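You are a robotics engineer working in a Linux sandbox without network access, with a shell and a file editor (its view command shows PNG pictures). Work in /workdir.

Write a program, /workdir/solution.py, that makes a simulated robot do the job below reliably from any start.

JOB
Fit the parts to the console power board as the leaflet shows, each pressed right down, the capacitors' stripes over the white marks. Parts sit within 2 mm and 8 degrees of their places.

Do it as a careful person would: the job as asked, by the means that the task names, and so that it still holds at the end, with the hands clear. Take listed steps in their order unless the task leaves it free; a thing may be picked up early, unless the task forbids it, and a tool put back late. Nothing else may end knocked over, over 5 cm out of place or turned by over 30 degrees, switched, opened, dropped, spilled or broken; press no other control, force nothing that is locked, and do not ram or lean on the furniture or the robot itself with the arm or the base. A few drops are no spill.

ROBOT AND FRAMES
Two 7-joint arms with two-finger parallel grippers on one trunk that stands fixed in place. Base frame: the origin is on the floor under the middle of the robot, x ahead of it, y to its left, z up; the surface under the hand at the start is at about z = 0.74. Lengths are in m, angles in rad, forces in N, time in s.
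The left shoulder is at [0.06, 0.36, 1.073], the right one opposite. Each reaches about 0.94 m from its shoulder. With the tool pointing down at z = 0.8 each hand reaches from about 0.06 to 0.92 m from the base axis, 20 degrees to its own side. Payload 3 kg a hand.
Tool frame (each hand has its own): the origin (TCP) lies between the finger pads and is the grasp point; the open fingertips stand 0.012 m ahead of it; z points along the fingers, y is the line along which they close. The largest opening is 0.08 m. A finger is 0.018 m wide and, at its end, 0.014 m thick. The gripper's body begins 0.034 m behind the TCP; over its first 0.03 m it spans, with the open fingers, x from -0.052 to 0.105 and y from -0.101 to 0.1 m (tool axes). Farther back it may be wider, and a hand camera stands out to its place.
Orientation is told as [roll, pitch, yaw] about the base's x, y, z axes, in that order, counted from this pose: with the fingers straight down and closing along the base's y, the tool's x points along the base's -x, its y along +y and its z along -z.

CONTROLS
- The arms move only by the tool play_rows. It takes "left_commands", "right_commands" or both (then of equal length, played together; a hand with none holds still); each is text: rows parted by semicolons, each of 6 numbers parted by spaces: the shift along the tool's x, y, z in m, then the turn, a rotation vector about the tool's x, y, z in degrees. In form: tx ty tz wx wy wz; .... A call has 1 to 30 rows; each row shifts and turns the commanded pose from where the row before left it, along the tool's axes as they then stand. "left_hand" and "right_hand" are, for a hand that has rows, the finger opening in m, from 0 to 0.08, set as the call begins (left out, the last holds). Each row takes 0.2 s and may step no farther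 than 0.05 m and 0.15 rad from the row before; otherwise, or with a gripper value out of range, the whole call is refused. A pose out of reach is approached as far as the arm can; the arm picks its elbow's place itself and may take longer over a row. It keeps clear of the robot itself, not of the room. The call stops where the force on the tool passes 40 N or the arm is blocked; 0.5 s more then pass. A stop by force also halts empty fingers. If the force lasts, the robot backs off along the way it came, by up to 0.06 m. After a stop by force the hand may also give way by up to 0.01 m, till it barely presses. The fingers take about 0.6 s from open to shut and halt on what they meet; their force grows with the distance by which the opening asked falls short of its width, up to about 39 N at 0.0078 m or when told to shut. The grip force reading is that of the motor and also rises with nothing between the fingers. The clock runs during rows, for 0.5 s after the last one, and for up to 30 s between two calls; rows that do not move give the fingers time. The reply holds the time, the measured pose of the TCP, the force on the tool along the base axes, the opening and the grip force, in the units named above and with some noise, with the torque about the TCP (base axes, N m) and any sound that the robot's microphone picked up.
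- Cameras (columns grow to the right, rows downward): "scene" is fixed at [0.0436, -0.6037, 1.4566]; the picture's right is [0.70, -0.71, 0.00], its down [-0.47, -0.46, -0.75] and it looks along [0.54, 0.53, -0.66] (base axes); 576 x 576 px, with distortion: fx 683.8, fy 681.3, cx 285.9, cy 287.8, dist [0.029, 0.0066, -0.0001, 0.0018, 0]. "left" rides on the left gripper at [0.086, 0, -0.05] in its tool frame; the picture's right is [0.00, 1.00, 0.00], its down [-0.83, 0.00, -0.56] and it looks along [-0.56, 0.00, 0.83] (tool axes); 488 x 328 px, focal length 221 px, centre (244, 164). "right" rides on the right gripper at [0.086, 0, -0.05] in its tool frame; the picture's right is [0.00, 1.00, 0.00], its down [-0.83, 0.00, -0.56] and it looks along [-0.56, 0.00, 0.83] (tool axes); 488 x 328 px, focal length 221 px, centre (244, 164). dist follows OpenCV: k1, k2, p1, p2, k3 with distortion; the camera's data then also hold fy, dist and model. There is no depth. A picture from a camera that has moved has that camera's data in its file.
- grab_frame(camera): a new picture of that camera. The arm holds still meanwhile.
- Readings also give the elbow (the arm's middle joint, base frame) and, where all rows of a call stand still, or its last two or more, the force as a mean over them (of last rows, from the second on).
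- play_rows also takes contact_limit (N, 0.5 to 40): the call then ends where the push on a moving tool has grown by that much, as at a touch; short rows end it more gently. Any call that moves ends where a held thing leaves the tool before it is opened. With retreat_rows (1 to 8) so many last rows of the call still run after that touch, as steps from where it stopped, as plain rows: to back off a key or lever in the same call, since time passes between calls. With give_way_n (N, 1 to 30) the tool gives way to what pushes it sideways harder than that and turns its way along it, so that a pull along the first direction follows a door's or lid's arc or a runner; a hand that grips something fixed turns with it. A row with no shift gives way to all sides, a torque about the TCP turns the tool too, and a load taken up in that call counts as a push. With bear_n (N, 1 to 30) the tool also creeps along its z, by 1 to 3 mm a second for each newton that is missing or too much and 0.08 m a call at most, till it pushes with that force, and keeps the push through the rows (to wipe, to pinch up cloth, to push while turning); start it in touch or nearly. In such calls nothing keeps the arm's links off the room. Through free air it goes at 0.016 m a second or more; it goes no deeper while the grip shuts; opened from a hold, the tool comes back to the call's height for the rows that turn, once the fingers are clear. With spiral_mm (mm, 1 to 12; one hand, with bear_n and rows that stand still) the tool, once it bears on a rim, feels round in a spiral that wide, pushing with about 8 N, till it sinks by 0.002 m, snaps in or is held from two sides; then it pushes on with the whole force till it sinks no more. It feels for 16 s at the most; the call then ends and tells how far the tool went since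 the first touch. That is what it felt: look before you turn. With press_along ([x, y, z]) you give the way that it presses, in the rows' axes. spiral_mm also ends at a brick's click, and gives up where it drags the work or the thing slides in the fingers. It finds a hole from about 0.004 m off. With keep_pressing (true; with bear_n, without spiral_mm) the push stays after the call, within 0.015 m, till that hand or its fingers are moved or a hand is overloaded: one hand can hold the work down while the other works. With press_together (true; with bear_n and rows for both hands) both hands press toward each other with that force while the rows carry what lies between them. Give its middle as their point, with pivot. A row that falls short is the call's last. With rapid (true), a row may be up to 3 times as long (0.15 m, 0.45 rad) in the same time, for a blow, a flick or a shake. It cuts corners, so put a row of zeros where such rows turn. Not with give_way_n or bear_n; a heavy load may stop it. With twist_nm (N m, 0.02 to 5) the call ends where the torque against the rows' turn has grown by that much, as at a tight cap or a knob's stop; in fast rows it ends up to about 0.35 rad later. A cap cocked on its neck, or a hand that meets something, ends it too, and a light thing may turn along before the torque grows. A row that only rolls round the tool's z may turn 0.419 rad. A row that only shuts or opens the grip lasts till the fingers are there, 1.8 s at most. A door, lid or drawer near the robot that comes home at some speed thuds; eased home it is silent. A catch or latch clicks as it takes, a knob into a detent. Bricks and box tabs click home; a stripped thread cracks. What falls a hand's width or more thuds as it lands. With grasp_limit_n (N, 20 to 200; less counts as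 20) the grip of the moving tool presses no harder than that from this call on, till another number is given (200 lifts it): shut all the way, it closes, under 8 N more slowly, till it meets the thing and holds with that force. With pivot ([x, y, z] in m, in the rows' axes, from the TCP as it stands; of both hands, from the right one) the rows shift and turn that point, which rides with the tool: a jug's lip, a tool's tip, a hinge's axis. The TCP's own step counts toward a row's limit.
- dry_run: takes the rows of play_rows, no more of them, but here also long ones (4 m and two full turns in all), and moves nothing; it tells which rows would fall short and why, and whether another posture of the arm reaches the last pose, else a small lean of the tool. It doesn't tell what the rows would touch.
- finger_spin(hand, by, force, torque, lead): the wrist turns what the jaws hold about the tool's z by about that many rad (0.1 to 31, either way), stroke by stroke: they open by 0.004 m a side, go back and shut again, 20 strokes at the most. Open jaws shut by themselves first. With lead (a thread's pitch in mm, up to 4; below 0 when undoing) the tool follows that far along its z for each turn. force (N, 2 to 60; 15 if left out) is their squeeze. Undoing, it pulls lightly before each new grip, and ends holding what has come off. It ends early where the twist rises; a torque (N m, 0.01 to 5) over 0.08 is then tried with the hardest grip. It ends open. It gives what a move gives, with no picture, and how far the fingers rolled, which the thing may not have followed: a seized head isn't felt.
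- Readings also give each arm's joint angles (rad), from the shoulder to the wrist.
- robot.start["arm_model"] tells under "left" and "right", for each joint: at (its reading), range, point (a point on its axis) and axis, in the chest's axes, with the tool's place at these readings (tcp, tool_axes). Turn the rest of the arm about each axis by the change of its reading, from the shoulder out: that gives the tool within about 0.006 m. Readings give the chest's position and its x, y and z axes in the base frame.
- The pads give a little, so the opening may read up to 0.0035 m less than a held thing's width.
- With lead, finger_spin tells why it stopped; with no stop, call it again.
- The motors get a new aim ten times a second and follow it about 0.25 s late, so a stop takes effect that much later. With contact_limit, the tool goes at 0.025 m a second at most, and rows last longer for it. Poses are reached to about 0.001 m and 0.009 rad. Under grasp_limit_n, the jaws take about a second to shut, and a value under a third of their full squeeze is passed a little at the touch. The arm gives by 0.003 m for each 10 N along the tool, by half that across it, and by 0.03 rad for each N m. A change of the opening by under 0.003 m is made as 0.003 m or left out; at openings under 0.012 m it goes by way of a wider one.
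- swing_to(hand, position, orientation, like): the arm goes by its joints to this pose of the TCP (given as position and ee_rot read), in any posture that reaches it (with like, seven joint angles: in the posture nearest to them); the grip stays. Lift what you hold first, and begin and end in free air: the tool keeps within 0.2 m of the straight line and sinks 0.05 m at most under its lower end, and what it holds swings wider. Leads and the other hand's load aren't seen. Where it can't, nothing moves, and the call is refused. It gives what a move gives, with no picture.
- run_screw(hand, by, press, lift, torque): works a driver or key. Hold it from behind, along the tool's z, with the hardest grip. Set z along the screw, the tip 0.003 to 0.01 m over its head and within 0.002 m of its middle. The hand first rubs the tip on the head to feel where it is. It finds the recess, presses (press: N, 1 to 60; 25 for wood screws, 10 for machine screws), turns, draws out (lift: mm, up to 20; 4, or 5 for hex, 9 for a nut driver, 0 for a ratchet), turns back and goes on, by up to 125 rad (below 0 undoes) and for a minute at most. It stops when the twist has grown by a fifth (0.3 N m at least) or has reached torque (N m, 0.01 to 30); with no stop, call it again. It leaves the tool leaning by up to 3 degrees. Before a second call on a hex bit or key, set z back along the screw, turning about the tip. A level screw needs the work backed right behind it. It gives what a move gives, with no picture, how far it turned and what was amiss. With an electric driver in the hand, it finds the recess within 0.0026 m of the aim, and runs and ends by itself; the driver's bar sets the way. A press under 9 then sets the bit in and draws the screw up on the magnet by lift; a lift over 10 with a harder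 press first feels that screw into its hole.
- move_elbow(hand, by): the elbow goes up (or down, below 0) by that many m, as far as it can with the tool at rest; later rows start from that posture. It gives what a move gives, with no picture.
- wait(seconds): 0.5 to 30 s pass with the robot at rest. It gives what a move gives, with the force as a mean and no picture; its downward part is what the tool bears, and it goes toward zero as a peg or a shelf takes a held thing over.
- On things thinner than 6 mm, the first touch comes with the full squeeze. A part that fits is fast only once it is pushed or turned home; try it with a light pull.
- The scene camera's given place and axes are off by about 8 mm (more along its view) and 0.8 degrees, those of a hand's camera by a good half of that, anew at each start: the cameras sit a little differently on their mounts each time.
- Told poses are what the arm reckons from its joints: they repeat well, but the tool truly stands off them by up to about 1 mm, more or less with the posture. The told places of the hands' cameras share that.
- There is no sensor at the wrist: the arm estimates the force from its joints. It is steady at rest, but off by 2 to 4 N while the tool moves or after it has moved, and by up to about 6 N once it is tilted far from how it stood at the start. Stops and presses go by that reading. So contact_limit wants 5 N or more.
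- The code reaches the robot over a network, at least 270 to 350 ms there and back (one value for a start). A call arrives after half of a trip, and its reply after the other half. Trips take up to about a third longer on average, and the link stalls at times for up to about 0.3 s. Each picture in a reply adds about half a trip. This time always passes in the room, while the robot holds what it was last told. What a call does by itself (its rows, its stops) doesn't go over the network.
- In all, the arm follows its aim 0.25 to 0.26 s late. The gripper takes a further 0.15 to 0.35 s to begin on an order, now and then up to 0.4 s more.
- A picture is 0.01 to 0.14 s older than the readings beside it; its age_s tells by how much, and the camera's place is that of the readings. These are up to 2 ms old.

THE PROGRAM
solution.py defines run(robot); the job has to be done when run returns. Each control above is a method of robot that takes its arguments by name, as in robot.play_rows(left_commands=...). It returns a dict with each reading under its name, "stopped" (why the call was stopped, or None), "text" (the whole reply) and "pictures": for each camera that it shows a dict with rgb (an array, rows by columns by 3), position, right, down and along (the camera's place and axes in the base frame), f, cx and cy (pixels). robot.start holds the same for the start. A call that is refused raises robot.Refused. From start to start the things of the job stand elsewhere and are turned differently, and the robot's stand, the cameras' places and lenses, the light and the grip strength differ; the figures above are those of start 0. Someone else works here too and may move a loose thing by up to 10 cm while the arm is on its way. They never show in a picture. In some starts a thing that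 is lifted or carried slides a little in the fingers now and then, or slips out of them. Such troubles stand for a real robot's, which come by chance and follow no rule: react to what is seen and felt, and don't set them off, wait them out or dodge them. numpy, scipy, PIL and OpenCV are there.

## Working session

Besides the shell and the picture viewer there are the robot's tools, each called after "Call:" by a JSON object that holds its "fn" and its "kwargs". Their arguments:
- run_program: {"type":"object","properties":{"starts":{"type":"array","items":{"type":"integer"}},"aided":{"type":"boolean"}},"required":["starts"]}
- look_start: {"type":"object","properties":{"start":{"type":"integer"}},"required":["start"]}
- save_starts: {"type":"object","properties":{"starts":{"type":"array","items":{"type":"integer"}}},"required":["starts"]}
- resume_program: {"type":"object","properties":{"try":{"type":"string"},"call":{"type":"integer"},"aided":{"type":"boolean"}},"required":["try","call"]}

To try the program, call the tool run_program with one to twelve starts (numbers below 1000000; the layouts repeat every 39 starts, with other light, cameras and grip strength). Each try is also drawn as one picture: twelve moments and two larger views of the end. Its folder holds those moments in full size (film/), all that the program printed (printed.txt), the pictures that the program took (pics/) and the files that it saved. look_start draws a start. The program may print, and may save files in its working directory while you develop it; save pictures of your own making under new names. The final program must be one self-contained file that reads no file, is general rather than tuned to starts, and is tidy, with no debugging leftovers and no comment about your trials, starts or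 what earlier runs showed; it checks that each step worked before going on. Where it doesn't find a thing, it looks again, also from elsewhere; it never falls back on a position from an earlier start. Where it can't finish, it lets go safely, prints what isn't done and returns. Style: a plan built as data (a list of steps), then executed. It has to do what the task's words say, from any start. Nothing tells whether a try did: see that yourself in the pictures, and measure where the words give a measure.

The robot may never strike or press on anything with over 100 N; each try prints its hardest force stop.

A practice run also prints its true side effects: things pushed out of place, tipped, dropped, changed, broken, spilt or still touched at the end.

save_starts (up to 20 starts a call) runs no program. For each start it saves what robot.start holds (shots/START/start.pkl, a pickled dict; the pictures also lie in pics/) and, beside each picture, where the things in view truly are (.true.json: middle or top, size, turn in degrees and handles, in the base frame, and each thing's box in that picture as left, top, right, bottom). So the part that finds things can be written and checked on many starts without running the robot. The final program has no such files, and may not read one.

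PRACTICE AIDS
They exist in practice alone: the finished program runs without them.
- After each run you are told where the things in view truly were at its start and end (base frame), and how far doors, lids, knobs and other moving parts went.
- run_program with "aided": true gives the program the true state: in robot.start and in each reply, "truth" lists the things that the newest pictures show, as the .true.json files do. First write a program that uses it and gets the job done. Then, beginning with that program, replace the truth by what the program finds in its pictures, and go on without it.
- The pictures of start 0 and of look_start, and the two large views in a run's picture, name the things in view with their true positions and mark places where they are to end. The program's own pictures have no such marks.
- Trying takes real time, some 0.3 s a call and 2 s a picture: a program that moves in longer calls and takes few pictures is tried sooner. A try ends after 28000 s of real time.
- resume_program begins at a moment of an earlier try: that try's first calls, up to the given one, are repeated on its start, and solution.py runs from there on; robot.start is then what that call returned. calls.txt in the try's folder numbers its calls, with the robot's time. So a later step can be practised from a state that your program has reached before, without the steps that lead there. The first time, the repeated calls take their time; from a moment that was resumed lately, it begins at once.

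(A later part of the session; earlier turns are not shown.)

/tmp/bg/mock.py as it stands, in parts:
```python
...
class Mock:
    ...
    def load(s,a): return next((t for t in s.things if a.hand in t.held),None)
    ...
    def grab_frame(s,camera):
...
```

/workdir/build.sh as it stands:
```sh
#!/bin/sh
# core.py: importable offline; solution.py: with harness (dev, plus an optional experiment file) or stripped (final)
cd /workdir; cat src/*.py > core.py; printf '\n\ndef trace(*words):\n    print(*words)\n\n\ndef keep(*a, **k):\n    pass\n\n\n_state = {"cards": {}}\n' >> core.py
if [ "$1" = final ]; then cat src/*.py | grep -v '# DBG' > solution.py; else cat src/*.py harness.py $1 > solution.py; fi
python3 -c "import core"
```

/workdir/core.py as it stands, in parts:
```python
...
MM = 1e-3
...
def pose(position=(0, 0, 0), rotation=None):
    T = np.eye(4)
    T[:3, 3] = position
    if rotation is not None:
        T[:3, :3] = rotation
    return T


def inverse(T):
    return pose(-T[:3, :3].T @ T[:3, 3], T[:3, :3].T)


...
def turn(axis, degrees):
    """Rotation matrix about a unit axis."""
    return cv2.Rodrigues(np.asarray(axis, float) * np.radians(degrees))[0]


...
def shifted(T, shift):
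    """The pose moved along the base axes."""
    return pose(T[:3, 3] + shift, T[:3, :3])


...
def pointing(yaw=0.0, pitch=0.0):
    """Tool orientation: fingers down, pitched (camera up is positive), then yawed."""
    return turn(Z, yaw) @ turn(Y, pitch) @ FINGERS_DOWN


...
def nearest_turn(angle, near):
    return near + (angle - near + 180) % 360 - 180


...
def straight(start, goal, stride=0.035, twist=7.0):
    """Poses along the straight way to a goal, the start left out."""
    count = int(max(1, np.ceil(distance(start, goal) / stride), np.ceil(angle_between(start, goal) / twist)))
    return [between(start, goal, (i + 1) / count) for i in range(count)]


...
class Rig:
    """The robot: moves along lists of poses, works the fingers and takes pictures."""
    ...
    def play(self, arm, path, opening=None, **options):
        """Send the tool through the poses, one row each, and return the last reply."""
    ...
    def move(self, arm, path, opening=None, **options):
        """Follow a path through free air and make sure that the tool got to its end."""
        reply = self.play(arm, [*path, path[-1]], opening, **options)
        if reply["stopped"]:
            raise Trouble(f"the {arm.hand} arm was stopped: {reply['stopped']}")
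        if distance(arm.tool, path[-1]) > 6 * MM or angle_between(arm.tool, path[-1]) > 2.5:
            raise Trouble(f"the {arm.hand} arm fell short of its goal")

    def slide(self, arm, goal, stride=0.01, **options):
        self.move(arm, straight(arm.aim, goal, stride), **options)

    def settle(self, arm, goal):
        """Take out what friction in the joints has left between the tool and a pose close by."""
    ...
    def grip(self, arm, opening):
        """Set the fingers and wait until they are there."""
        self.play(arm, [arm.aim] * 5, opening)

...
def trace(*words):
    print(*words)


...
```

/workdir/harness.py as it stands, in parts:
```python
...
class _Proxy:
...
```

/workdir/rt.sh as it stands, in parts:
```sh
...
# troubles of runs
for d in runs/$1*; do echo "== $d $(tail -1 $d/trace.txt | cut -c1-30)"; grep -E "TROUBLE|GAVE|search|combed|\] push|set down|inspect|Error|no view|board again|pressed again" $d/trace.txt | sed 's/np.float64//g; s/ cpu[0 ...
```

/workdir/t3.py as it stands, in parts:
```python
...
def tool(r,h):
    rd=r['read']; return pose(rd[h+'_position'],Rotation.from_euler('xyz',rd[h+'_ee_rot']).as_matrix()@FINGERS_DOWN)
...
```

```bash
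cd /workdir && cat truth.py | head -40; cat t41.py | head -50; python3 - <<'E'
import json,glob
for s in (7,23,37,15,21,29):
    f=sorted(glob.glob(f'shots/{s}/pics/*scene.true.json'))[0]
    d=json.load(open(f))
    things=d if isinstance(d,list) else d.get('things',d)
    print(s)
    for t in things:
        if s==7 or any(k in t.get('name','') for k in ('large','choke','transformer')): print('  ',json.dumps(t)[:230])
E
```

```text
import json
def truth(s):
    T={}
    for c in ('scene','left','right'):
        d=json.load(open(f'/workdir/shots/{s}/pics/000_{c}.true.json'))
        for t in d['things']: T[(t['name'],tuple(t['centre']))]=t
    return list(T.values())
# every kind in every resting pose on the free mat: what does the planner come up with?
from off import *
core.trace=lambda *a:0
st=pickle.load(open('shots/2/start.pkl','rb')); arms=[Arm(h,st) for h in HANDS]
B=Bench(pose((.565,-.04,.766),turn(Z,-90))); B.leaflet_found=True
order=['J2','J1','C1','RV1','D1','L1','T1','C5','C4','C6','Q1','C2','C3']
for i,place in enumerate(order):
    if len(sys.argv)>1 and place not in sys.argv[1:]: continue
    B.fitted=order[:i]; name=PLACES[place][0]; P=Planner(B,arms,place,10)
    for R in resting_turns(KINDS[name]):
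        out=[]
        for yaw in (0,90,200):
            T=pose(apply(B.tray,(0,-.08,0)),turn(Z,yaw)@R); T=shifted(T,(.748-(KINDS[name].shape.corners@T[:3,:3].T)[:,2].min()-T[2,3])*Z)
            c,a,g=P.choose(Part(name,T)); out.append(f'{c:5.1f} h{g.hold:.2f} {g.pose[:3,3]*1e3} {g.pose[:3,2]}' if g else 'none')
        print(place,R[2],' | '.join(out))
7
   {"name": "mains connector", "centre": [0.554, 0.011, 0.757], "size": [0.018, 0.024, 0.023], "yaw": 7.0, "tilt": 90, "foot_top_z": [0.748, 0.766], "box": [299, 330, 316, 348]}
   {"name": "disc varistor", "centre": [0.565, 0.23, 0.763], "size": [0.018, 0.006, 0.027], "yaw": -90.0, "tilt": 0, "foot_top_z": [0.75, 0.777], "box": [248, 270, 254, 281]}
   {"name": "film capacitor", "centre": [0.788, -0.221, 0.75], "size": [0.026, 0.011, 0.026], "yaw": -166.0, "tilt": 86, "foot_top_z": [0.739, 0.76], "box": [488, 359, 509, 374]}
   {"name": "copper choke", "centre": [0.484, 0.252, 0.758], "size": [0.026, 0.02, 0.032], "yaw": 63.0, "tilt": 90, "foot_top_z": [0.748, 0.768], "box": [204, 278, 220, 293]}
   {"name": "bridge rectifier", "centre": [0.565, -0.15, 0.763], "size": [0.022, 0.006, 0.026], "yaw": 90.0, "tilt": 0, "foot_top_z": [0.75, 0.776], "box": [366, 377, 379, 396]}
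   {"name": "large capacitor", "centre": [0.644, 0.181, 0.772], "size": [0.022, 0.022, 0.043], "yaw": 21.0, "tilt": 0, "foot_top_z": [0.751, 0.794], "box": [291, 261, 301, 281]}
   {"name": "large capacitor", "centre": [0.692, -0.268, 0.759], "size": [0.022, 0.022, 0.043], "yaw": 129.0, "tilt": 90, "foot_top_z": [0.748, 0.77], "box": [478, 392, 494, 420]}
   {"name": "transistor heat sink", "centre": [0.469, -0.11, 0.755], "size": [0.036, 0.016, 0.039], "yaw": -112.0, "tilt": 106, "foot_top_z": [0.739, 0.77], "box": [293, 387, 323, 415]}
   {"name": "transformer", "centre": [0.507, 0.099, 0.765], "size": [0.034, 0.03, 0.035], "yaw": 41.0, "tilt": 0, "foot_top_z": [0.748, 0.783], "box": [250, 306, 271, 331]}
   {"name": "small capacitor", "centre": [0.748, 0.289, 0.756], "size": [0.016, 0.016, 0.032], "yaw": 136.0, "tilt": 90, "foot_top_z": [0.746, 0.765], "box": [303, 237, 311, 248]}
   {"name": "small capacitor", "centre": [0.754, -0.177, 0.756], "size": [0.016, 0.016, 0.032], "yaw": -45.0, "tilt": 90, "foot_top_z": [0.747, 0.765], "box": [461, 348, 471, 365]}
   {"name": "small capacitor", "centre": [0.523, 0.158, 0.756], "size": [0.016, 0.016, 0.032], "yaw": -64.0, "tilt": 90, "foot_top_z": [0.747, 0.765], "box": [243, 297, 258, 311]}
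   {"name": "output connector", "centre": [0.537, -0.24, 0.755], "size": [0.014, 0.026, 0.021], "yaw": -93.0, "tilt": 90, "foot_top_z": [0.748, 0.762], "box": [389, 430, 411, 449]}
   {"name": "green job tray", "centre": [0.625, 0.01, 0.767], "size": [0.66, 0.3, 0.054], "yaw": -90.0, "tilt": 0, "foot_top_z": [0.74, 0.794], "box": [191, 219, 545, 506]}
   {"name": "console power board", "centre": [0.665, 0.01, 0.757], "size": [0.238, 0.138, 0.018], "yaw": -90.0, "tilt": 0, "foot_top_z": [0.748, 0.766], "box": [291, 275, 429, 371]}
   {"name": "leaflet", "centre": [0.88, 0.01, 0.873], "size": [0.42, 0.193, 0.265], "yaw": -90.0, "tilt": 0, "foot_top_z": [0.74, 1.005], "box": [336, 150, 579, 365]}
23
   {"name": "copper choke", "centre": [0.391, 0.021, 0.758], "size": [0.026, 0.02, 0.032], "yaw": -6.0, "tilt": 90, "foot_top_z": [0.748, 0.768], "box": [285, 329, 306, 348]}
   {"name": "large capacitor", "centre": [0.584, 0.338, 0.759], "size": [0.022, 0.022, 0.043], "yaw": -158.0, "tilt": 89, "foot_top_z": [0.746, 0.772], "box": [65, 436, 88, 471]}
   {"name": "large capacitor", "centre": [0.528, -0.167, 0.771], "size": [0.022, 0.022, 0.043], "yaw": 165.0, "tilt": 0, "foot_top_z": [0.75, 0.793], "box": [239, 259, 251, 281]}
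   {"name": "transformer", "centre": [0.652, -0.146, 0.765], "size": [0.034, 0.03, 0.035], "yaw": -5.0, "tilt": 0, "foot_top_z": [0.748, 0.783], "box": [168, 261, 191, 284]}
37
   {"name": "copper choke", "centre": [0.393, 0.01, 0.758], "size": [0.026, 0.02, 0.032], "yaw": 89.0, "tilt": 90, "foot_top_z": [0.748, 0.768], "box": [245, 334, 270, 355]}
   {"name": "large capacitor", "centre": [0.438, 0.238, 0.759], "size": [0.022, 0.022, 0.043], "yaw": 27.0, "tilt": 90, "foot_top_z": [0.747, 0.771], "box": [242, 269, 264, 287]}
   {"name": "large capacitor", "centre": [0.477, -0.22, 0.772], "size": [0.022, 0.022, 0.043], "yaw": -1.0, "tilt": 0, "foot_top_z": [0.751, 0.794], "box": [365, 401, 386, 439]}
   {"name": "transformer", "centre": [0.412, 0.065, 0.765], "size": [0.034, 0.03, 0.035], "yaw": 167.0, "tilt": 0, "foot_top_z": [0.748, 0.783], "box": [250, 306, 272, 333]}
15
   {"name": "copper choke", "centre": [0.472, 0.083, 0.766], "size": [0.026, 0.02, 0.032], "yaw": -126.0, "tilt": 11, "foot_top_z": [0.747, 0.785], "box": [175, 371, 203, 403]}
   {"name": "large capacitor", "centre": [0.526, 0.082, 0.759], "size": [0.022, 0.022, 0.043], "yaw": 156.0, "tilt": 90, "foot_top_z": [0.746, 0.771], "box": [134, 369, 170, 396]}
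   {"name": "large capacitor", "centre": [0.405, -0.362, 0.759], "size": [0.022, 0.022, 0.043], "yaw": 33.0, "tilt": 90, "foot_top_z": [0.746, 0.772], "box": [332, 257, 349, 277]}
   {"name": "transformer", "centre": [0.377, -0.083, 0.765], "size": [0.034, 0.03, 0.035], "yaw": -82.0, "tilt": 0, "foot_top_z": [0.748, 0.783], "box": [292, 325, 318, 355]}
21
   {"name": "copper choke", "centre": [0.512, 0.272, 0.758], "size": [0.026, 0.02, 0.032], "yaw": -148.0, "tilt": 90, "foot_top_z": [0.748, 0.768], "box": [169, 262, 187, 278]}
   {"name": "large capacitor", "centre": [0.585, 0.18, 0.771], "size": [0.022, 0.022, 0.043], "yaw": -90.0, "tilt": 0, "foot_top_z": [0.75, 0.793], "box": [231, 252, 243, 270]}
   {"name": "large capacitor", "centre": [0.607, -0.318, 0.759], "size": [0.022, 0.022, 0.043], "yaw": -144.0, "tilt": 90, "foot_top_z": [0.748, 0.77], "box": [454, 381, 478, 394]}
   {"name": "transformer", "centre": [0.549, -0.196, 0.767], "size": [0.034, 0.03, 0.035], "yaw": -169.0, "tilt": 8, "foot_top_z": [0.746, 0.787], "box": [383, 377, 402, 389]}
29
   {"name": "copper choke", "centre": [0.438, 0.275, 0.758], "size": [0.026, 0.02, 0.032], "yaw": -122.0, "tilt": 90, "foot_top_z": [0.748, 0.768], "box": [198, 291, 216, 305]}
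   {"name": "large capacitor", "centre": [0.393, 0.261, 0.759], "size": [0.022, 0.022, 0.043], "yaw": 11.0, "tilt": 90, "foot_top_z": [0.748, 0.771], "box": [179, 297, 197, 313]}
   {"name": "large capacitor", "centre": [0.451, -0.293, 0.759], "size": [0.022, 0.022, 0.043], "yaw": -51.0, "tilt": 90, "foot_top_z": [0.746, 0.772], "box": [334, 421, 359, 448]}
   {"name": "transformer", "centre": [0.47, -0.193, 0.766], "size": [0.034, 0.03, 0.035], "yaw": 13.0, "tilt": 4, "foot_top_z": [0.748, 0.785], "box": [313, 378, 343, 410]}
```

```bash
cd /workdir && grep -n -E "fetch C[23]|grip|draw out|TROUBLE|review|reply" runs/015_start7/trace.txt | sed 's/np.float64//g; s/array//g' | tail -50 | cut -c1-200; cat t23.py
```

```text
815:[836 2030s cpu453] fetch C2 0.3 right (([-1.89,  3.53,  7.5 ]), ([ 0.47, -0.88, -0.  ]), (0.88), (0.036))
818:[842 2044s cpu453]    reply: stopped in row 5 (right hand): the force on the tool changed by as much as was asked; the commanded pose now l []
820:[844 2048s cpu453] TROUBLE the fingers met something on their way
825:[850 2059s cpu457]   review large capacitor [ 684.53 -434.94  750.01] [ 0.87  0.5  -0.06] 276 0.36 False 20
826:[850 2059s cpu458] fetch C2 0.3 right (([5.2 , 2.99, 7.5 ]), ([-0.87, -0.5 , -0.  ]), (0.88), (0.036))
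829:[856 2075s cpu458]    reply: stopped in row 5 (right hand): the force on the tool changed by as much as was asked; the commanded pose now l []
831:[858 2079s cpu458] TROUBLE the fingers met something on their way
839:[865 2092s cpu462]   review large capacitor [ 686.24 -437.56  746.63] [-0.04  0.98 -0.2 ] 246 0.31 False 54
840:[865 2092s cpu463] fetch C2 0.4 right (([-0.32,  7.49,  7.5 ]), ([ 0.04, -1.  , -0.  ]), (0.88), (0.036))
842:[868 2100s cpu463] TROUBLE the part has moved
846:[874 2109s cpu466]   review large capacitor [ 546.14 -430.58  751.83] [0.87 0.48 0.04] 290 0.37 False 4
847:[874 2109s cpu467] fetch C2 0.5 right (([6.57, 3.63, 5.5 ]), ([-0.88, -0.48, -0.  ]), (0.77), (0.036))
850:[880 2121s cpu467]    reply: stopped in row 5 (right hand): the force on the tool changed by as much as was asked; the commanded pose now l []
852:[881 2123s cpu467]   grip 20.0 of 22.0
854:[884 2129s cpu468]    reply: stopped in row 7 (right hand): the held thing left the tool; the commanded pose is now the measured one []
855:[884 2129s cpu468] TROUBLE the part slipped out of the right hand
875:[900 2171s cpu484] TROUBLE the part is not where it was
884:[907 2188s cpu491]   review large capacitor [ 692.61 -339.72  750.46] [-0.29  0.96 -0.01] 281 0.36 False 9
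885:[907 2188s cpu491] fetch C2 0.9 right (([-4.08,  8.02,  7.5 ]), ([ 0.45, -0.89, -0.  ]), (0.65), (0.036))
887:[912 2203s cpu491]    reply: stopped in row 5 (right hand): the force on the tool changed by as much as was asked; the commanded pose now l []
889:[914 2207s cpu491] TROUBLE the fingers met something on their way
895:[921 2225s cpu495]   review large capacitor [ 692.65 -340.22  749.81] [0.23 0.95 0.23] 221 0.3 False 9
896:[921 2225s cpu496] fetch C2 3.1 right (([ 0.46,  7.29, 30.37]), ([-0.06, -0.98, -0.21]), (0.92), (0.036))
900:[928 2240s cpu496]    reply: stopped in row 5 (right hand): the force on the tool changed by as much as was asked; the commanded pose now l []
902:[930 2244s cpu496] TROUBLE the fingers met something on their way
914:[936 2256s cpu503]   review large capacitor [ 693.96 -340.49  751.34] [-0.92  0.39  0.02] 291 0.37 False 15
915:[936 2256s cpu503] fetch C2 1.1 right (([-8.78,  2.  ,  5.5 ]), ([ 0.98, -0.22, -0.  ]), (0.56), (0.036))
917:[941 2268s cpu503]    reply: stopped in row 5 (right hand): the force on the tool changed by as much as was asked; the commanded pose now l []
919:[943 2272s cpu503] TROUBLE the fingers met something on their way
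932:[951 2291s cpu512]   review large capacitor [ 627.79 -271.56  762.98] [0.27 0.96 0.01] 261 0.34 False 17
933:[951 2291s cpu512] fetch C2 0.3 right (([1.64, 5.77, 7.5 ]), ([-0.27, -0.96, -0.  ]), (0.88), (0.036))
935:[954 2303s cpu512] TROUBLE the part has moved
946:[960 2315s cpu519]   review large capacitor [ 619.51 -270.54  756.8 ] [-0.94  0.3   0.17] 205 0.27 False 9
947:[960 2315s cpu519] fetch C2 0.8 right (([-8.58,  2.73,  5.5 ]), ([ 0.95, -0.3 , -0.  ]), (0.56), (0.036))
950:[966 2328s cpu519]    reply: stopped in row 5 (right hand): the force on the tool changed by as much as was asked; the commanded pose now l []
952:[968 2332s cpu519] TROUBLE the fingers met something on their way
965:[975 2349s cpu526] TROUBLE the part is not where it was
975:[981 2364s cpu532]   review large capacitor [ 688.19 -339.27  751.56] [-0.5   0.86  0.06] 324 0.42 False 4
976:[981 2364s cpu533] fetch C2 1.7 right (([-3.07,  8.46,  7.5 ]), ([ 0.34, -0.94, -0.  ]), (0.65), (0.036))
980:[989 2385s cpu533]    reply: stopped in row 5 (right hand): the force on the tool changed by as much as was asked; the commanded pose now l []
982:[991 2389s cpu533] TROUBLE the fingers met something on their way
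993:[998 2402s cpu539] TROUBLE the part is not where it was
1000:[1004 2418s cpu544] TROUBLE the part is not where it was
1005:[1011 2435s cpu548] TROUBLE the part is not where it was
1019:[1017 2448s cpu556] TROUBLE the part is not where it was
1047:[1032 2484s cpu571]   review large capacitor [ 688.01 -339.57  751.08] [0.88 0.47 0.03] 322 0.41 False 13
1048:[1032 2484s cpu571] fetch C3 1.0 right (([8.55, 2.82, 7.5 ]), ([-0.95, -0.31, -0.  ]), (0.65), (0.036))
1051:[1039 2504s cpu571]    reply: stopped in row 5 (right hand): the force on the tool changed by as much as was asked; the commanded pose now l []
1053:[1041 2508s cpu571] TROUBLE the fingers met something on their way
1062:[1047 2520s cpu577] TROUBLE the part is not where it was
# when did fixed things move (aided runs); forces
from off import *
for run in sys.argv[1:]:
    last={};t=0
    for i,(n,a,r) in enumerate(readlog(run)):
        t=r.get('time',t)
        for x in r.get('truth',[]):
            if x['name'] in('leaflet','console power board','green job tray'):
                k=(x['centre'],x['yaw'])
                if last.get(x['name'],k)!=k: print(run,i,t,x['name'],k)
                last[x['name']]=k
```

```bash
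cd /workdir && cat > x3.py <<'E'


def run(robot):
    import os
    s = int(os.getcwd().split("start")[-1])
    name, xy = {7: ("large capacitor", (.644, .181)), 23: ("large capacitor", (.528, -.167)), 37: ("large capacitor", (.477, -.22)),
                15: ("copper choke", (.472, .083)), 21: ("transformer", (.549, -.196)), 29: ("transformer", (.47, -.193))}[s % 39]
    rig = Rig(_Proxy(robot))
    def truth(cam="scene"):
        r = robot.grab_frame(camera=cam)
        T = r["truth"]
        p = min((t for t in T if t["name"] == name), key=lambda t: np.hypot(*(np.array(t["centre"][:2]) - xy)))
        tr = next(t for t in T if t["name"] == "green job tray")
        return p, tr
    def show(tag):
        try:
            p, tr = truth(arm.hand)
            trace(tag, "dF", arm.force - slack, "tool", (arm.tool[:3, 3] - goal[:3, 3]) * 1e3, round(arm.opening * 1e3, 1), p["centre"], p["yaw"], p["tilt"], "tray", tr["centre"], tr["yaw"], tr["tilt"])
        except Exception as e:
            trace(tag, "dF", arm.force - slack, "tool", (arm.tool[:3, 3] - goal[:3, 3]) * 1e3, repr(e))
    arm = rig.arms["left" if xy[1] > 0 else "right"]
    other = rig.other(arm)
    rig.move(other, straight(other.aim, other.park))
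    rig.move(arm, straight(arm.aim, pose((*xy, 0.93), pointing())))
    p, tr = truth(arm.hand)
    yaw = {"large capacitor": 0, "copper choke": nearest_turn(2 * (p["yaw"] + 90), 0) / 2, "transformer": nearest_turn(2 * p["yaw"], 0) / 2}[name]
    goal = pose((*p["centre"][:2], p["foot_top_z"][1] - 0.006), pointing(yaw))
    rig.move(arm, straight(arm.aim, shifted(goal, 0.05 * Z)), 0.048)
    rig.play(arm, straight(arm.aim, goal, 0.005), contact_limit=7)
    rig.settle(arm, goal)
    slack = arm.force
    rig.grip(arm, 0)
    show("gripped")
    stuck = False
    for h in (2, 4, 6, 8):
        rig.play(arm, [shifted(goal, h * MM * Z)] * 2)
        show(f"lift {h}")
        if arm.force[2] - slack[2] < -9:
            stuck = True
            break
    if stuck:
        methods = ["twist", "rock", "wait", "hold"]
        k = (s // 39) % 4
        for method in methods[k:] + methods[:k]:
            for rep in range(3):
                top = shifted(goal, (h + 1) * MM * Z)
                if method == "twist":
                    path = [top @ pose(rotation=turn(Z, a)) for a in (6, 12, 12, 6, 0, -6, -12, -12, -6, 0) * 2]
                elif method == "rock":
                    pivot = pose(0.03 * Z)
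                    path = [top @ pivot @ pose(rotation=turn(ax, a)) @ inverse(pivot) for ax in (X, Y) for a in (3, 6, 6, 3, 0, -3, -6, -6, -3, 0)]
                elif method == "wait":
                    path = [top] * 20
                else:
                    break
                rig.play(arm, path + [top] * 2)
                show(f"{method} {rep} h{h}")
                if arm.force[2] - slack[2] > -6:
                    h += 2
                    rig.play(arm, [shifted(goal, (h + 1) * MM * Z)] * 2)
                    show(f"  up h{h}")
            if h > 11:
                break
    else:
        rig.play(arm, [shifted(goal, 20 * MM * Z)] * 2)
        show("lift 20")
    rig.play(arm, straight(arm.aim, goal, 0.004), contact_limit=7)
    rig.grip(arm, 0.05)
    rig.slide(arm, shifted(goal, 0.08 * Z))
E
./build.sh x3.py
```

```text
(no output)
```

Call:
{"fn": "run_program", "kwargs": {"starts": [7,46,85,23,37,15,21,29], "aided": true}}

```text
start 7: the program ran to its end; ended at 83 s after 40 calls; force stops 0; side effects: none; picture: runs/016_start7/film.png
truly, at the start (base frame, m): mains connector middle [0.554, 0.011, 0.757], turned 7.0 degrees; disc varistor middle [0.565, 0.23, 0.763], turned -90.0 degrees; film capacitor middle [0.788, -0.221, 0.75], turned -166.0 degrees; copper choke middle [0.484, 0.252, 0.758], turned 63.0 degrees; bridge rectifier middle [0.565, -0.15, 0.763], turned 90.0 degrees; large capacitor middle [0.644, 0.181, 0.772], turned 21.0 degrees; large capacitor middle [0.692, -0.268, 0.759], turned 129.0 degrees; transistor heat sink middle [0.469, -0.11, 0.755], turned -112.0 degrees; transformer middle [0.507, 0.099, 0.765], turned 41.0 degrees; small capacitor middle [0.748, 0.289, 0.756], turned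 136.0 degrees; small capacitor middle [0.754, -0.177, 0.756], turned -45.0 degrees; small capacitor middle [0.523, 0.158, 0.756], turned -64.0 degrees; output connector middle [0.537, -0.24, 0.755], turned -93.0 degrees; green job tray middle [0.625, 0.01, 0.767], turned -90.0 degrees; console power board middle [0.665, 0.01, 0.757], turned -90.0 degrees; leaflet middle [0.88, 0.01, 0.873], turned -90.0 degrees
truly, at the end (base frame, m): mains connector middle [0.554, 0.011, 0.757], turned 7.0 degrees; disc varistor middle [0.565, 0.23, 0.763], turned -90.0 degrees; film capacitor middle [0.788, -0.221, 0.75], turned -167.0 degrees; copper choke middle [0.484, 0.252, 0.758], turned 63.0 degrees; bridge rectifier middle [0.565, -0.15, 0.763], turned 90.0 degrees; large capacitor middle [0.644, 0.181, 0.776], turned 20.0 degrees; large capacitor middle [0.692, -0.268, 0.759], turned 129.0 degrees; transistor heat sink middle [0.468, -0.11, 0.754], turned -111.0 degrees; transformer middle [0.507, 0.099, 0.765], turned 41.0 degrees; small capacitor middle [0.748, 0.29, 0.756], turned 136.0 degrees; small capacitor middle [0.754, -0.177, 0.756], turned -45.0 degrees; small capacitor middle [0.522, 0.158, 0.756], turned -64.0 degrees; output connector middle [0.537, -0.24, 0.755], turned -93.0 degrees; console power board middle [0.665, 0.01, 0.757], turned -90.0 degrees; green job tray middle [0.625, 0.01, 0.767], turned -90.0 degrees; leaflet middle [0.88, 0.01, 0.873], turned -90.0 degrees

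start 46: the program ran to its end; ended at 85 s after 44 calls; force stops 0; side effects: none; picture: runs/016_start46/film.png
truly, at the start (base frame, m): mains connector middle [0.554, 0.011, 0.757], turned 7.0 degrees; disc varistor middle [0.565, 0.23, 0.763], turned -90.0 degrees; film capacitor middle [0.788, -0.221, 0.75], turned -166.0 degrees; copper choke middle [0.484, 0.252, 0.758], turned 63.0 degrees; bridge rectifier middle [0.565, -0.15, 0.763], turned 90.0 degrees; large capacitor middle [0.644, 0.181, 0.772], turned 21.0 degrees; large capacitor middle [0.692, -0.268, 0.759], turned 129.0 degrees; transistor heat sink middle [0.469, -0.11, 0.755], turned -112.0 degrees; transformer middle [0.507, 0.099, 0.765], turned 41.0 degrees; small capacitor middle [0.748, 0.289, 0.756], turned 136.0 degrees; small capacitor middle [0.754, -0.177, 0.756], turned -45.0 degrees; small capacitor middle [0.523, 0.158, 0.756], turned -64.0 degrees; output connector middle [0.537, -0.24, 0.755], turned -93.0 degrees; green job tray middle [0.625, 0.01, 0.767], turned -90.0 degrees; console power board middle [0.665, 0.01, 0.757], turned -90.0 degrees
truly, at the end (base frame, m): mains connector middle [0.554, 0.012, 0.757], turned 7.0 degrees; disc varistor middle [0.564, 0.23, 0.763], turned -90.0 degrees; film capacitor middle [0.788, -0.221, 0.749], turned -167.0 degrees; copper choke middle [0.483, 0.252, 0.758], turned 63.0 degrees; bridge rectifier middle [0.565, -0.15, 0.763], turned 90.0 degrees; large capacitor middle [0.644, 0.181, 0.775], turned 13.0 degrees; large capacitor middle [0.692, -0.268, 0.759], turned 129.0 degrees; transistor heat sink middle [0.468, -0.11, 0.754], turned -111.0 degrees; transformer middle [0.506, 0.099, 0.765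], turned 41.0 degrees; small capacitor middle [0.748, 0.29, 0.756], turned 136.0 degrees; small capacitor middle [0.754, -0.177, 0.756], turned -45.0 degrees; small capacitor middle [0.522, 0.158, 0.756], turned -64.0 degrees; output connector middle [0.537, -0.239, 0.755], turned -93.0 degrees; console power board middle [0.665, 0.01, 0.757], turned -90.0 degrees; green job tray middle [0.625, 0.01, 0.767], turned -90.0 degrees; leaflet middle [0.88, 0.01, 0.873], turned -90.0 degrees

start 85: the program ran to its end; ended at 75 s after 35 calls; force stops 0; side effects: none; picture: runs/016_start85/film.png
truly, at the start (base frame, m): mains connector middle [0.554, 0.012, 0.757], turned 7.0 degrees; disc varistor middle [0.565, 0.23, 0.763], turned -90.0 degrees; film capacitor middle [0.788, -0.221, 0.75], turned -165.0 degrees; copper choke middle [0.484, 0.252, 0.758], turned 63.0 degrees; bridge rectifier middle [0.565, -0.15, 0.763], turned 90.0 degrees; large capacitor middle [0.644, 0.181, 0.772], turned 22.0 degrees; large capacitor middle [0.692, -0.268, 0.759], turned 129.0 degrees; transistor heat sink middle [0.469, -0.11, 0.755], turned -111.0 degrees; transformer middle [0.507, 0.099, 0.765], turned 41.0 degrees; small capacitor middle [0.748, 0.29, 0.756], turned 136.0 degrees; small capacitor middle [0.755, -0.177, 0.756], turned -45.0 degrees; small capacitor middle [0.523, 0.158, 0.756], turned -64.0 degrees; output connector middle [0.537, -0.239, 0.755], turned -93.0 degrees; green job tray middle [0.625, 0.01, 0.767], turned -90.0 degrees; console power board middle [0.665, 0.01, 0.757], turned -90.0 degrees; leaflet middle [0.88, 0.01, 0.873], turned -90.0 degrees
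truly, at the end (base frame, m): mains connector middle [0.554, 0.012, 0.757], turned 7.0 degrees; disc varistor middle [0.565, 0.231, 0.763], turned -90.0 degrees; film capacitor middle [0.788, -0.22, 0.75], turned -167.0 degrees; copper choke middle [0.484, 0.252, 0.758], turned 63.0 degrees; bridge rectifier middle [0.565, -0.149, 0.763], turned 90.0 degrees; large capacitor middle [0.644, 0.182, 0.776], turned 21.0 degrees; large capacitor middle [0.692, -0.267, 0.759], turned 129.0 degrees; transistor heat sink middle [0.468, -0.109, 0.754], turned -111.0 degrees; transformer middle [0.507, 0.1, 0.765], turned 41.0 degrees; small capacitor middle [0.748, 0.29, 0.756], turned 136.0 degrees; small capacitor middle [0.754, -0.176, 0.756], turned -45.0 degrees; small capacitor middle [0.522, 0.159, 0.756], turned -64.0 degrees; output connector middle [0.537, -0.239, 0.755], turned -93.0 degrees; console power board middle [0.665, 0.011, 0.757], turned -90.0 degrees; green job tray middle [0.625, 0.011, 0.767], turned -90.0 degrees; leaflet middle [0.88, 0.01, 0.873], turned -90.0 degrees
truly, parts that move: white parts box inner wall turns from 90 (shut) to 0 (open) degrees: 0 at the start, 0 to 0 on the way, 0 at the end

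start 23: the program ran to its end; ended at 29 s after 21 calls; force stops 0; side effects: none; picture: runs/016_start23/film.png
truly, at the start (base frame, m): mains connector middle [0.377, 0.26, 0.757], turned -169.0 degrees; disc varistor middle [0.465, 0.23, 0.763], turned -90.0 degrees; film capacitor middle [0.634, -0.2, 0.756], turned 85.0 degrees; copper choke middle [0.391, 0.021, 0.758], turned -6.0 degrees; bridge rectifier middle [0.465, -0.15, 0.763], turned 90.0 degrees; large capacitor middle [0.584, 0.338, 0.759], turned -158.0 degrees; large capacitor middle [0.528, -0.167, 0.771], turned 165.0 degrees; transistor heat sink middle [0.386, -0.1, 0.756], turned -12.0 degrees; transformer middle [0.652, -0.146, 0.765], turned -5.0 degrees; small capacitor middle [0.656, 0.184, 0.756], turned -65.0 degrees; small capacitor middle [0.605, -0.15, 0.766], turned -90.0 degrees; small capacitor middle [0.465, 0.17, 0.766], turned 180.0 degrees; output connector middle [0.633, -0.261, 0.755], turned 20.0 degrees; console power board middle [0.565, 0.01, 0.757], turned -90.0 degrees; green job tray middle [0.525, 0.01, 0.767], turned -90.0 degrees; leaflet middle [0.78, 0.01, 0.873], turned -90.0 degrees
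truly, at the end (base frame, m): mains connector middle [0.377, 0.26, 0.757], turned -169.0 degrees; disc varistor middle [0.465, 0.23, 0.763], turned -90.0 degrees; film capacitor middle [0.634, -0.2, 0.756], turned 85.0 degrees; copper choke middle [0.391, 0.021, 0.758], turned -7.0 degrees; bridge rectifier middle [0.465, -0.15, 0.763], turned 90.0 degrees; large capacitor middle [0.584, 0.338, 0.759], turned -158.0 degrees; large capacitor middle [0.528, -0.167, 0.771], turned 165.0 degrees; transistor heat sink middle [0.386, -0.1, 0.756], turned -12.0 degrees; transformer middle [0.652, -0.146, 0.765], turned -5.0 degrees; small capacitor middle [0.656, 0.184, 0.756], turned -65.0 degrees; small capacitor middle [0.605, -0.15, 0.766], turned -90.0 degrees; small capacitor middle [0.465, 0.17, 0.766], turned 180.0 degrees; output connector middle [0.633, -0.261, 0.755], turned 20.0 degrees; console power board middle [0.565, 0.01, 0.757], turned -90.0 degrees; green job tray middle [0.525, 0.01, 0.767], turned -90.0 degrees; leaflet middle [0.78, 0.01, 0.873], turned -90.0 degrees

start 37: the program ran to its end; ended at 78 s after 35 calls; force stops 0; side effects: none; picture: runs/016_start37/film.png
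truly, at the start (base frame, m): mains connector middle [0.453, 0.185, 0.757], turned 104.0 degrees; disc varistor middle [0.415, 0.18, 0.763], turned -90.0 degrees; film capacitor middle [0.555, -0.26, 0.763], turned 0.0 degrees; copper choke middle [0.393, 0.01, 0.758], turned 89.0 degrees; bridge rectifier middle [0.415, -0.2, 0.763], turned 90.0 degrees; large capacitor middle [0.438, 0.238, 0.759], turned 27.0 degrees; large capacitor middle [0.477, -0.22, 0.772], turned -1.0 degrees; transistor heat sink middle [0.349, 0.207, 0.756], turned -55.0 degrees; transformer middle [0.412, 0.065, 0.765], turned 167.0 degrees; small capacitor middle [0.59, 0.305, 0.748], turned 88.0 degrees; small capacitor middle [0.602, -0.186, 0.756], turned -4.0 degrees; small capacitor middle [0.358, 0.161, 0.756], turned -4.0 degrees; output connector middle [0.311, -0.211, 0.748], turned 165.0 degrees; console power board middle [0.515, -0.04, 0.757], turned -90.0 degrees; leaflet middle [0.73, -0.04, 0.873], turned -90.0 degrees; green job tray middle [0.475, -0.04, 0.767], turned -90.0 degrees
truly, at the end (base frame, m): mains connector middle [0.453, 0.184, 0.757], turned 104.0 degrees; disc varistor middle [0.415, 0.179, 0.763], turned -90.0 degrees; film capacitor middle [0.554, -0.261, 0.763], turned 0.0 degrees; copper choke middle [0.393, 0.009, 0.758], turned 89.0 degrees; bridge rectifier middle [0.414, -0.201, 0.763], turned 90.0 degrees; large capacitor middle [0.438, 0.237, 0.759], turned 27.0 degrees; large capacitor middle [0.477, -0.22, 0.776], turned -10.0 degrees; transistor heat sink middle [0.349, 0.207, 0.756], turned -55.0 degrees; transformer middle [0.412, 0.064, 0.765], turned 167.0 degrees; small capacitor middle [0.59, 0.305, 0.748], turned 88.0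 degrees; small capacitor middle [0.602, -0.187, 0.756], turned -4.0 degrees; small capacitor middle [0.358, 0.16, 0.756], turned -4.0 degrees; output connector middle [0.312, -0.212, 0.747], turned -9.0 degrees; console power board middle [0.515, -0.041, 0.757], turned -90.0 degrees; green job tray middle [0.475, -0.041, 0.767], turned -90.0 degrees; leaflet middle [0.73, -0.04, 0.873], turned -90.0 degrees

start 15: the program ran to its end; ended at 30 s after 22 calls; force stops 0; side effects: none; picture: runs/016_start15/film.png
truly, at the start (base frame, m): mains connector middle [0.383, -0.029, 0.757], turned -43.0 degrees; disc varistor middle [0.415, 0.13, 0.763], turned -90.0 degrees; film capacitor middle [0.571, -0.382, 0.753], turned -164.0 degrees; copper choke middle [0.472, 0.083, 0.766], turned -126.0 degrees; bridge rectifier middle [0.415, -0.25, 0.763], turned 90.0 degrees; large capacitor middle [0.526, 0.082, 0.759], turned 156.0 degrees; large capacitor middle [0.405, -0.362, 0.759], turned 33.0 degrees; transistor heat sink middle [0.389, 0.218, 0.756], turned 34.0 degrees; transformer middle [0.377, -0.083, 0.765], turned -82.0 degrees; small capacitor middle [0.58, 0.166, 0.756], turned 90.0 degrees; small capacitor middle [0.606, -0.29, 0.756], turned -30.0 degrees; small capacitor middle [0.355, 0.054, 0.756], turned 107.0 degrees; output connector middle [0.501, -0.366, 0.755], turned 144.0 degrees; console power board middle [0.515, -0.09, 0.757], turned -90.0 degrees; green job tray middle [0.475, -0.09, 0.767], turned -90.0 degrees; leaflet middle [0.73, -0.09, 0.873], turned -90.0 degrees
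truly, at the end (base frame, m): mains connector middle [0.383, -0.029, 0.757], turned -43.0 degrees; disc varistor middle [0.415, 0.13, 0.763], turned -90.0 degrees; film capacitor middle [0.571, -0.382, 0.753], turned -164.0 degrees; copper choke middle [0.472, 0.083, 0.766], turned -127.0 degrees; bridge rectifier middle [0.415, -0.25, 0.763], turned 90.0 degrees; large capacitor middle [0.526, 0.082, 0.759], turned 156.0 degrees; large capacitor middle [0.405, -0.362, 0.759], turned 33.0 degrees; transistor heat sink middle [0.389, 0.218, 0.756], turned 34.0 degrees; transformer middle [0.377, -0.083, 0.765], turned -82.0 degrees; small capacitor middle [0.58, 0.166, 0.756], turned 90.0 degrees; small capacitor middle [0.606, -0.29, 0.756], turned -30.0 degrees; small capacitor middle [0.355, 0.054, 0.756], turned 107.0 degrees; output connector middle [0.501, -0.366, 0.755], turned 144.0 degrees; green job tray middle [0.475, -0.09, 0.767], turned -90.0 degrees; console power board middle [0.515, -0.09, 0.757], turned -90.0 degrees; leaflet middle [0.73, -0.09, 0.873], turned -90.0 degrees

start 21: the program ran to its end; ended at 30 s after 22 calls; force stops 0; side effects: none; picture: runs/016_start21/film.png
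truly, at the start (base frame, m): mains connector middle [0.455, 0.035, 0.757], turned -48.0 degrees; disc varistor middle [0.515, 0.18, 0.763], turned -90.0 degrees; film capacitor middle [0.702, -0.337, 0.753], turned -15.0 degrees; copper choke middle [0.512, 0.272, 0.758], turned -148.0 degrees; bridge rectifier middle [0.515, -0.2, 0.763], turned 90.0 degrees; large capacitor middle [0.585, 0.18, 0.771], turned -90.0 degrees; large capacitor middle [0.607, -0.318, 0.759], turned -144.0 degrees; transistor heat sink middle [0.506, 0.063, 0.756], turned 125.0 degrees; transformer middle [0.549, -0.196, 0.767], turned -169.0 degrees; small capacitor middle [0.675, 0.196, 0.756], turned 23.0 degrees; small capacitor middle [0.666, -0.281, 0.757], turned -90.0 degrees; small capacitor middle [0.561, 0.139, 0.756], turned -72.0 degrees; output connector middle [0.502, -0.101, 0.755], turned -10.0 degrees; console power board middle [0.615, -0.04, 0.757], turned -90.0 degrees; green job tray middle [0.575, -0.04, 0.767], turned -90.0 degrees; leaflet middle [0.83, -0.04, 0.873], turned -90.0 degrees
truly, at the end (base frame, m): mains connector middle [0.455, 0.035, 0.757], turned -48.0 degrees; disc varistor middle [0.515, 0.18, 0.763], turned -90.0 degrees; film capacitor middle [0.702, -0.337, 0.753], turned -15.0 degrees; copper choke middle [0.512, 0.272, 0.758], turned -148.0 degrees; bridge rectifier middle [0.515, -0.2, 0.763], turned 90.0 degrees; large capacitor middle [0.585, 0.18, 0.771], turned -90.0 degrees; large capacitor middle [0.607, -0.318, 0.759], turned -144.0 degrees; transistor heat sink middle [0.506, 0.063, 0.756], turned 125.0 degrees; transformer middle [0.549, -0.197, 0.766], turned -169.0 degrees; small capacitor middle [0.675, 0.196,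 0.756], turned 23.0 degrees; small capacitor middle [0.666, -0.281, 0.757], turned -90.0 degrees; small capacitor middle [0.561, 0.139, 0.756], turned -72.0 degrees; output connector middle [0.502, -0.101, 0.755], turned -10.0 degrees; green job tray middle [0.575, -0.04, 0.767], turned -90.0 degrees; console power board middle [0.615, -0.04, 0.757], turned -90.0 degrees; leaflet middle [0.83, -0.04, 0.873], turned -90.0 degrees

start 29: the program ran to its end; ended at 29 s after 20 calls; force stops 0; side effects: none; picture: runs/016_start29/film.png
truly, at the start (base frame, m): mains connector middle [0.337, 0.108, 0.757], turned -62.0 degrees; disc varistor middle [0.365, 0.23, 0.763], turned -90.0 degrees; film capacitor middle [0.507, -0.285, 0.753], turned -139.0 degrees; copper choke middle [0.438, 0.275, 0.758], turned -122.0 degrees; bridge rectifier middle [0.365, -0.15, 0.763], turned 90.0 degrees; large capacitor middle [0.393, 0.261, 0.759], turned 11.0 degrees; large capacitor middle [0.451, -0.293, 0.759], turned -51.0 degrees; transistor heat sink middle [0.338, -0.035, 0.756], turned 44.0 degrees; transformer middle [0.47, -0.193, 0.766], turned 13.0 degrees; small capacitor middle [0.514, 0.266, 0.756], turned 90.0 degrees; small capacitor middle [0.562, -0.172, 0.756], turned 10.0 degrees; small capacitor middle [0.349, 0.069, 0.756], turned -59.0 degrees; output connector middle [0.573, -0.246, 0.755], turned -9.0 degrees; leaflet middle [0.68, 0.01, 0.873], turned -90.0 degrees; console power board middle [0.465, 0.01, 0.757], turned -90.0 degrees
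truly, at the end (base frame, m): mains connector middle [0.337, 0.108, 0.757], turned -62.0 degrees; disc varistor middle [0.365, 0.23, 0.763], turned -90.0 degrees; film capacitor middle [0.507, -0.285, 0.753], turned -139.0 degrees; copper choke middle [0.438, 0.275, 0.758], turned -122.0 degrees; bridge rectifier middle [0.365, -0.15, 0.763], turned 90.0 degrees; large capacitor middle [0.393, 0.261, 0.759], turned 11.0 degrees; large capacitor middle [0.451, -0.293, 0.759], turned -51.0 degrees; transistor heat sink middle [0.338, -0.035, 0.756], turned 44.0 degrees; transformer middle [0.47, -0.193, 0.766], turned 13.0 degrees; small capacitor middle [0.514, 0.266, 0.756], turned 90.0 degrees; small capacitor middle [0.562, -0.172, 0.756], turned 10.0 degrees; small capacitor middle [0.349, 0.069, 0.756], turned -59.0 degrees; output connector middle [0.574, -0.246, 0.755], turned -9.0 degrees; console power board middle [0.465, 0.01, 0.757], turned -90.0 degrees; green job tray middle [0.425, 0.01, 0.767], turned -90.0 degrees; leaflet middle [0.68, 0.01, 0.873], turned -90.0 degrees
truly, parts that move: door lever turns from 0 (shut) to 40 (open) degrees: -0 at the start, -0 to -0 on the way, -0 at the end
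```

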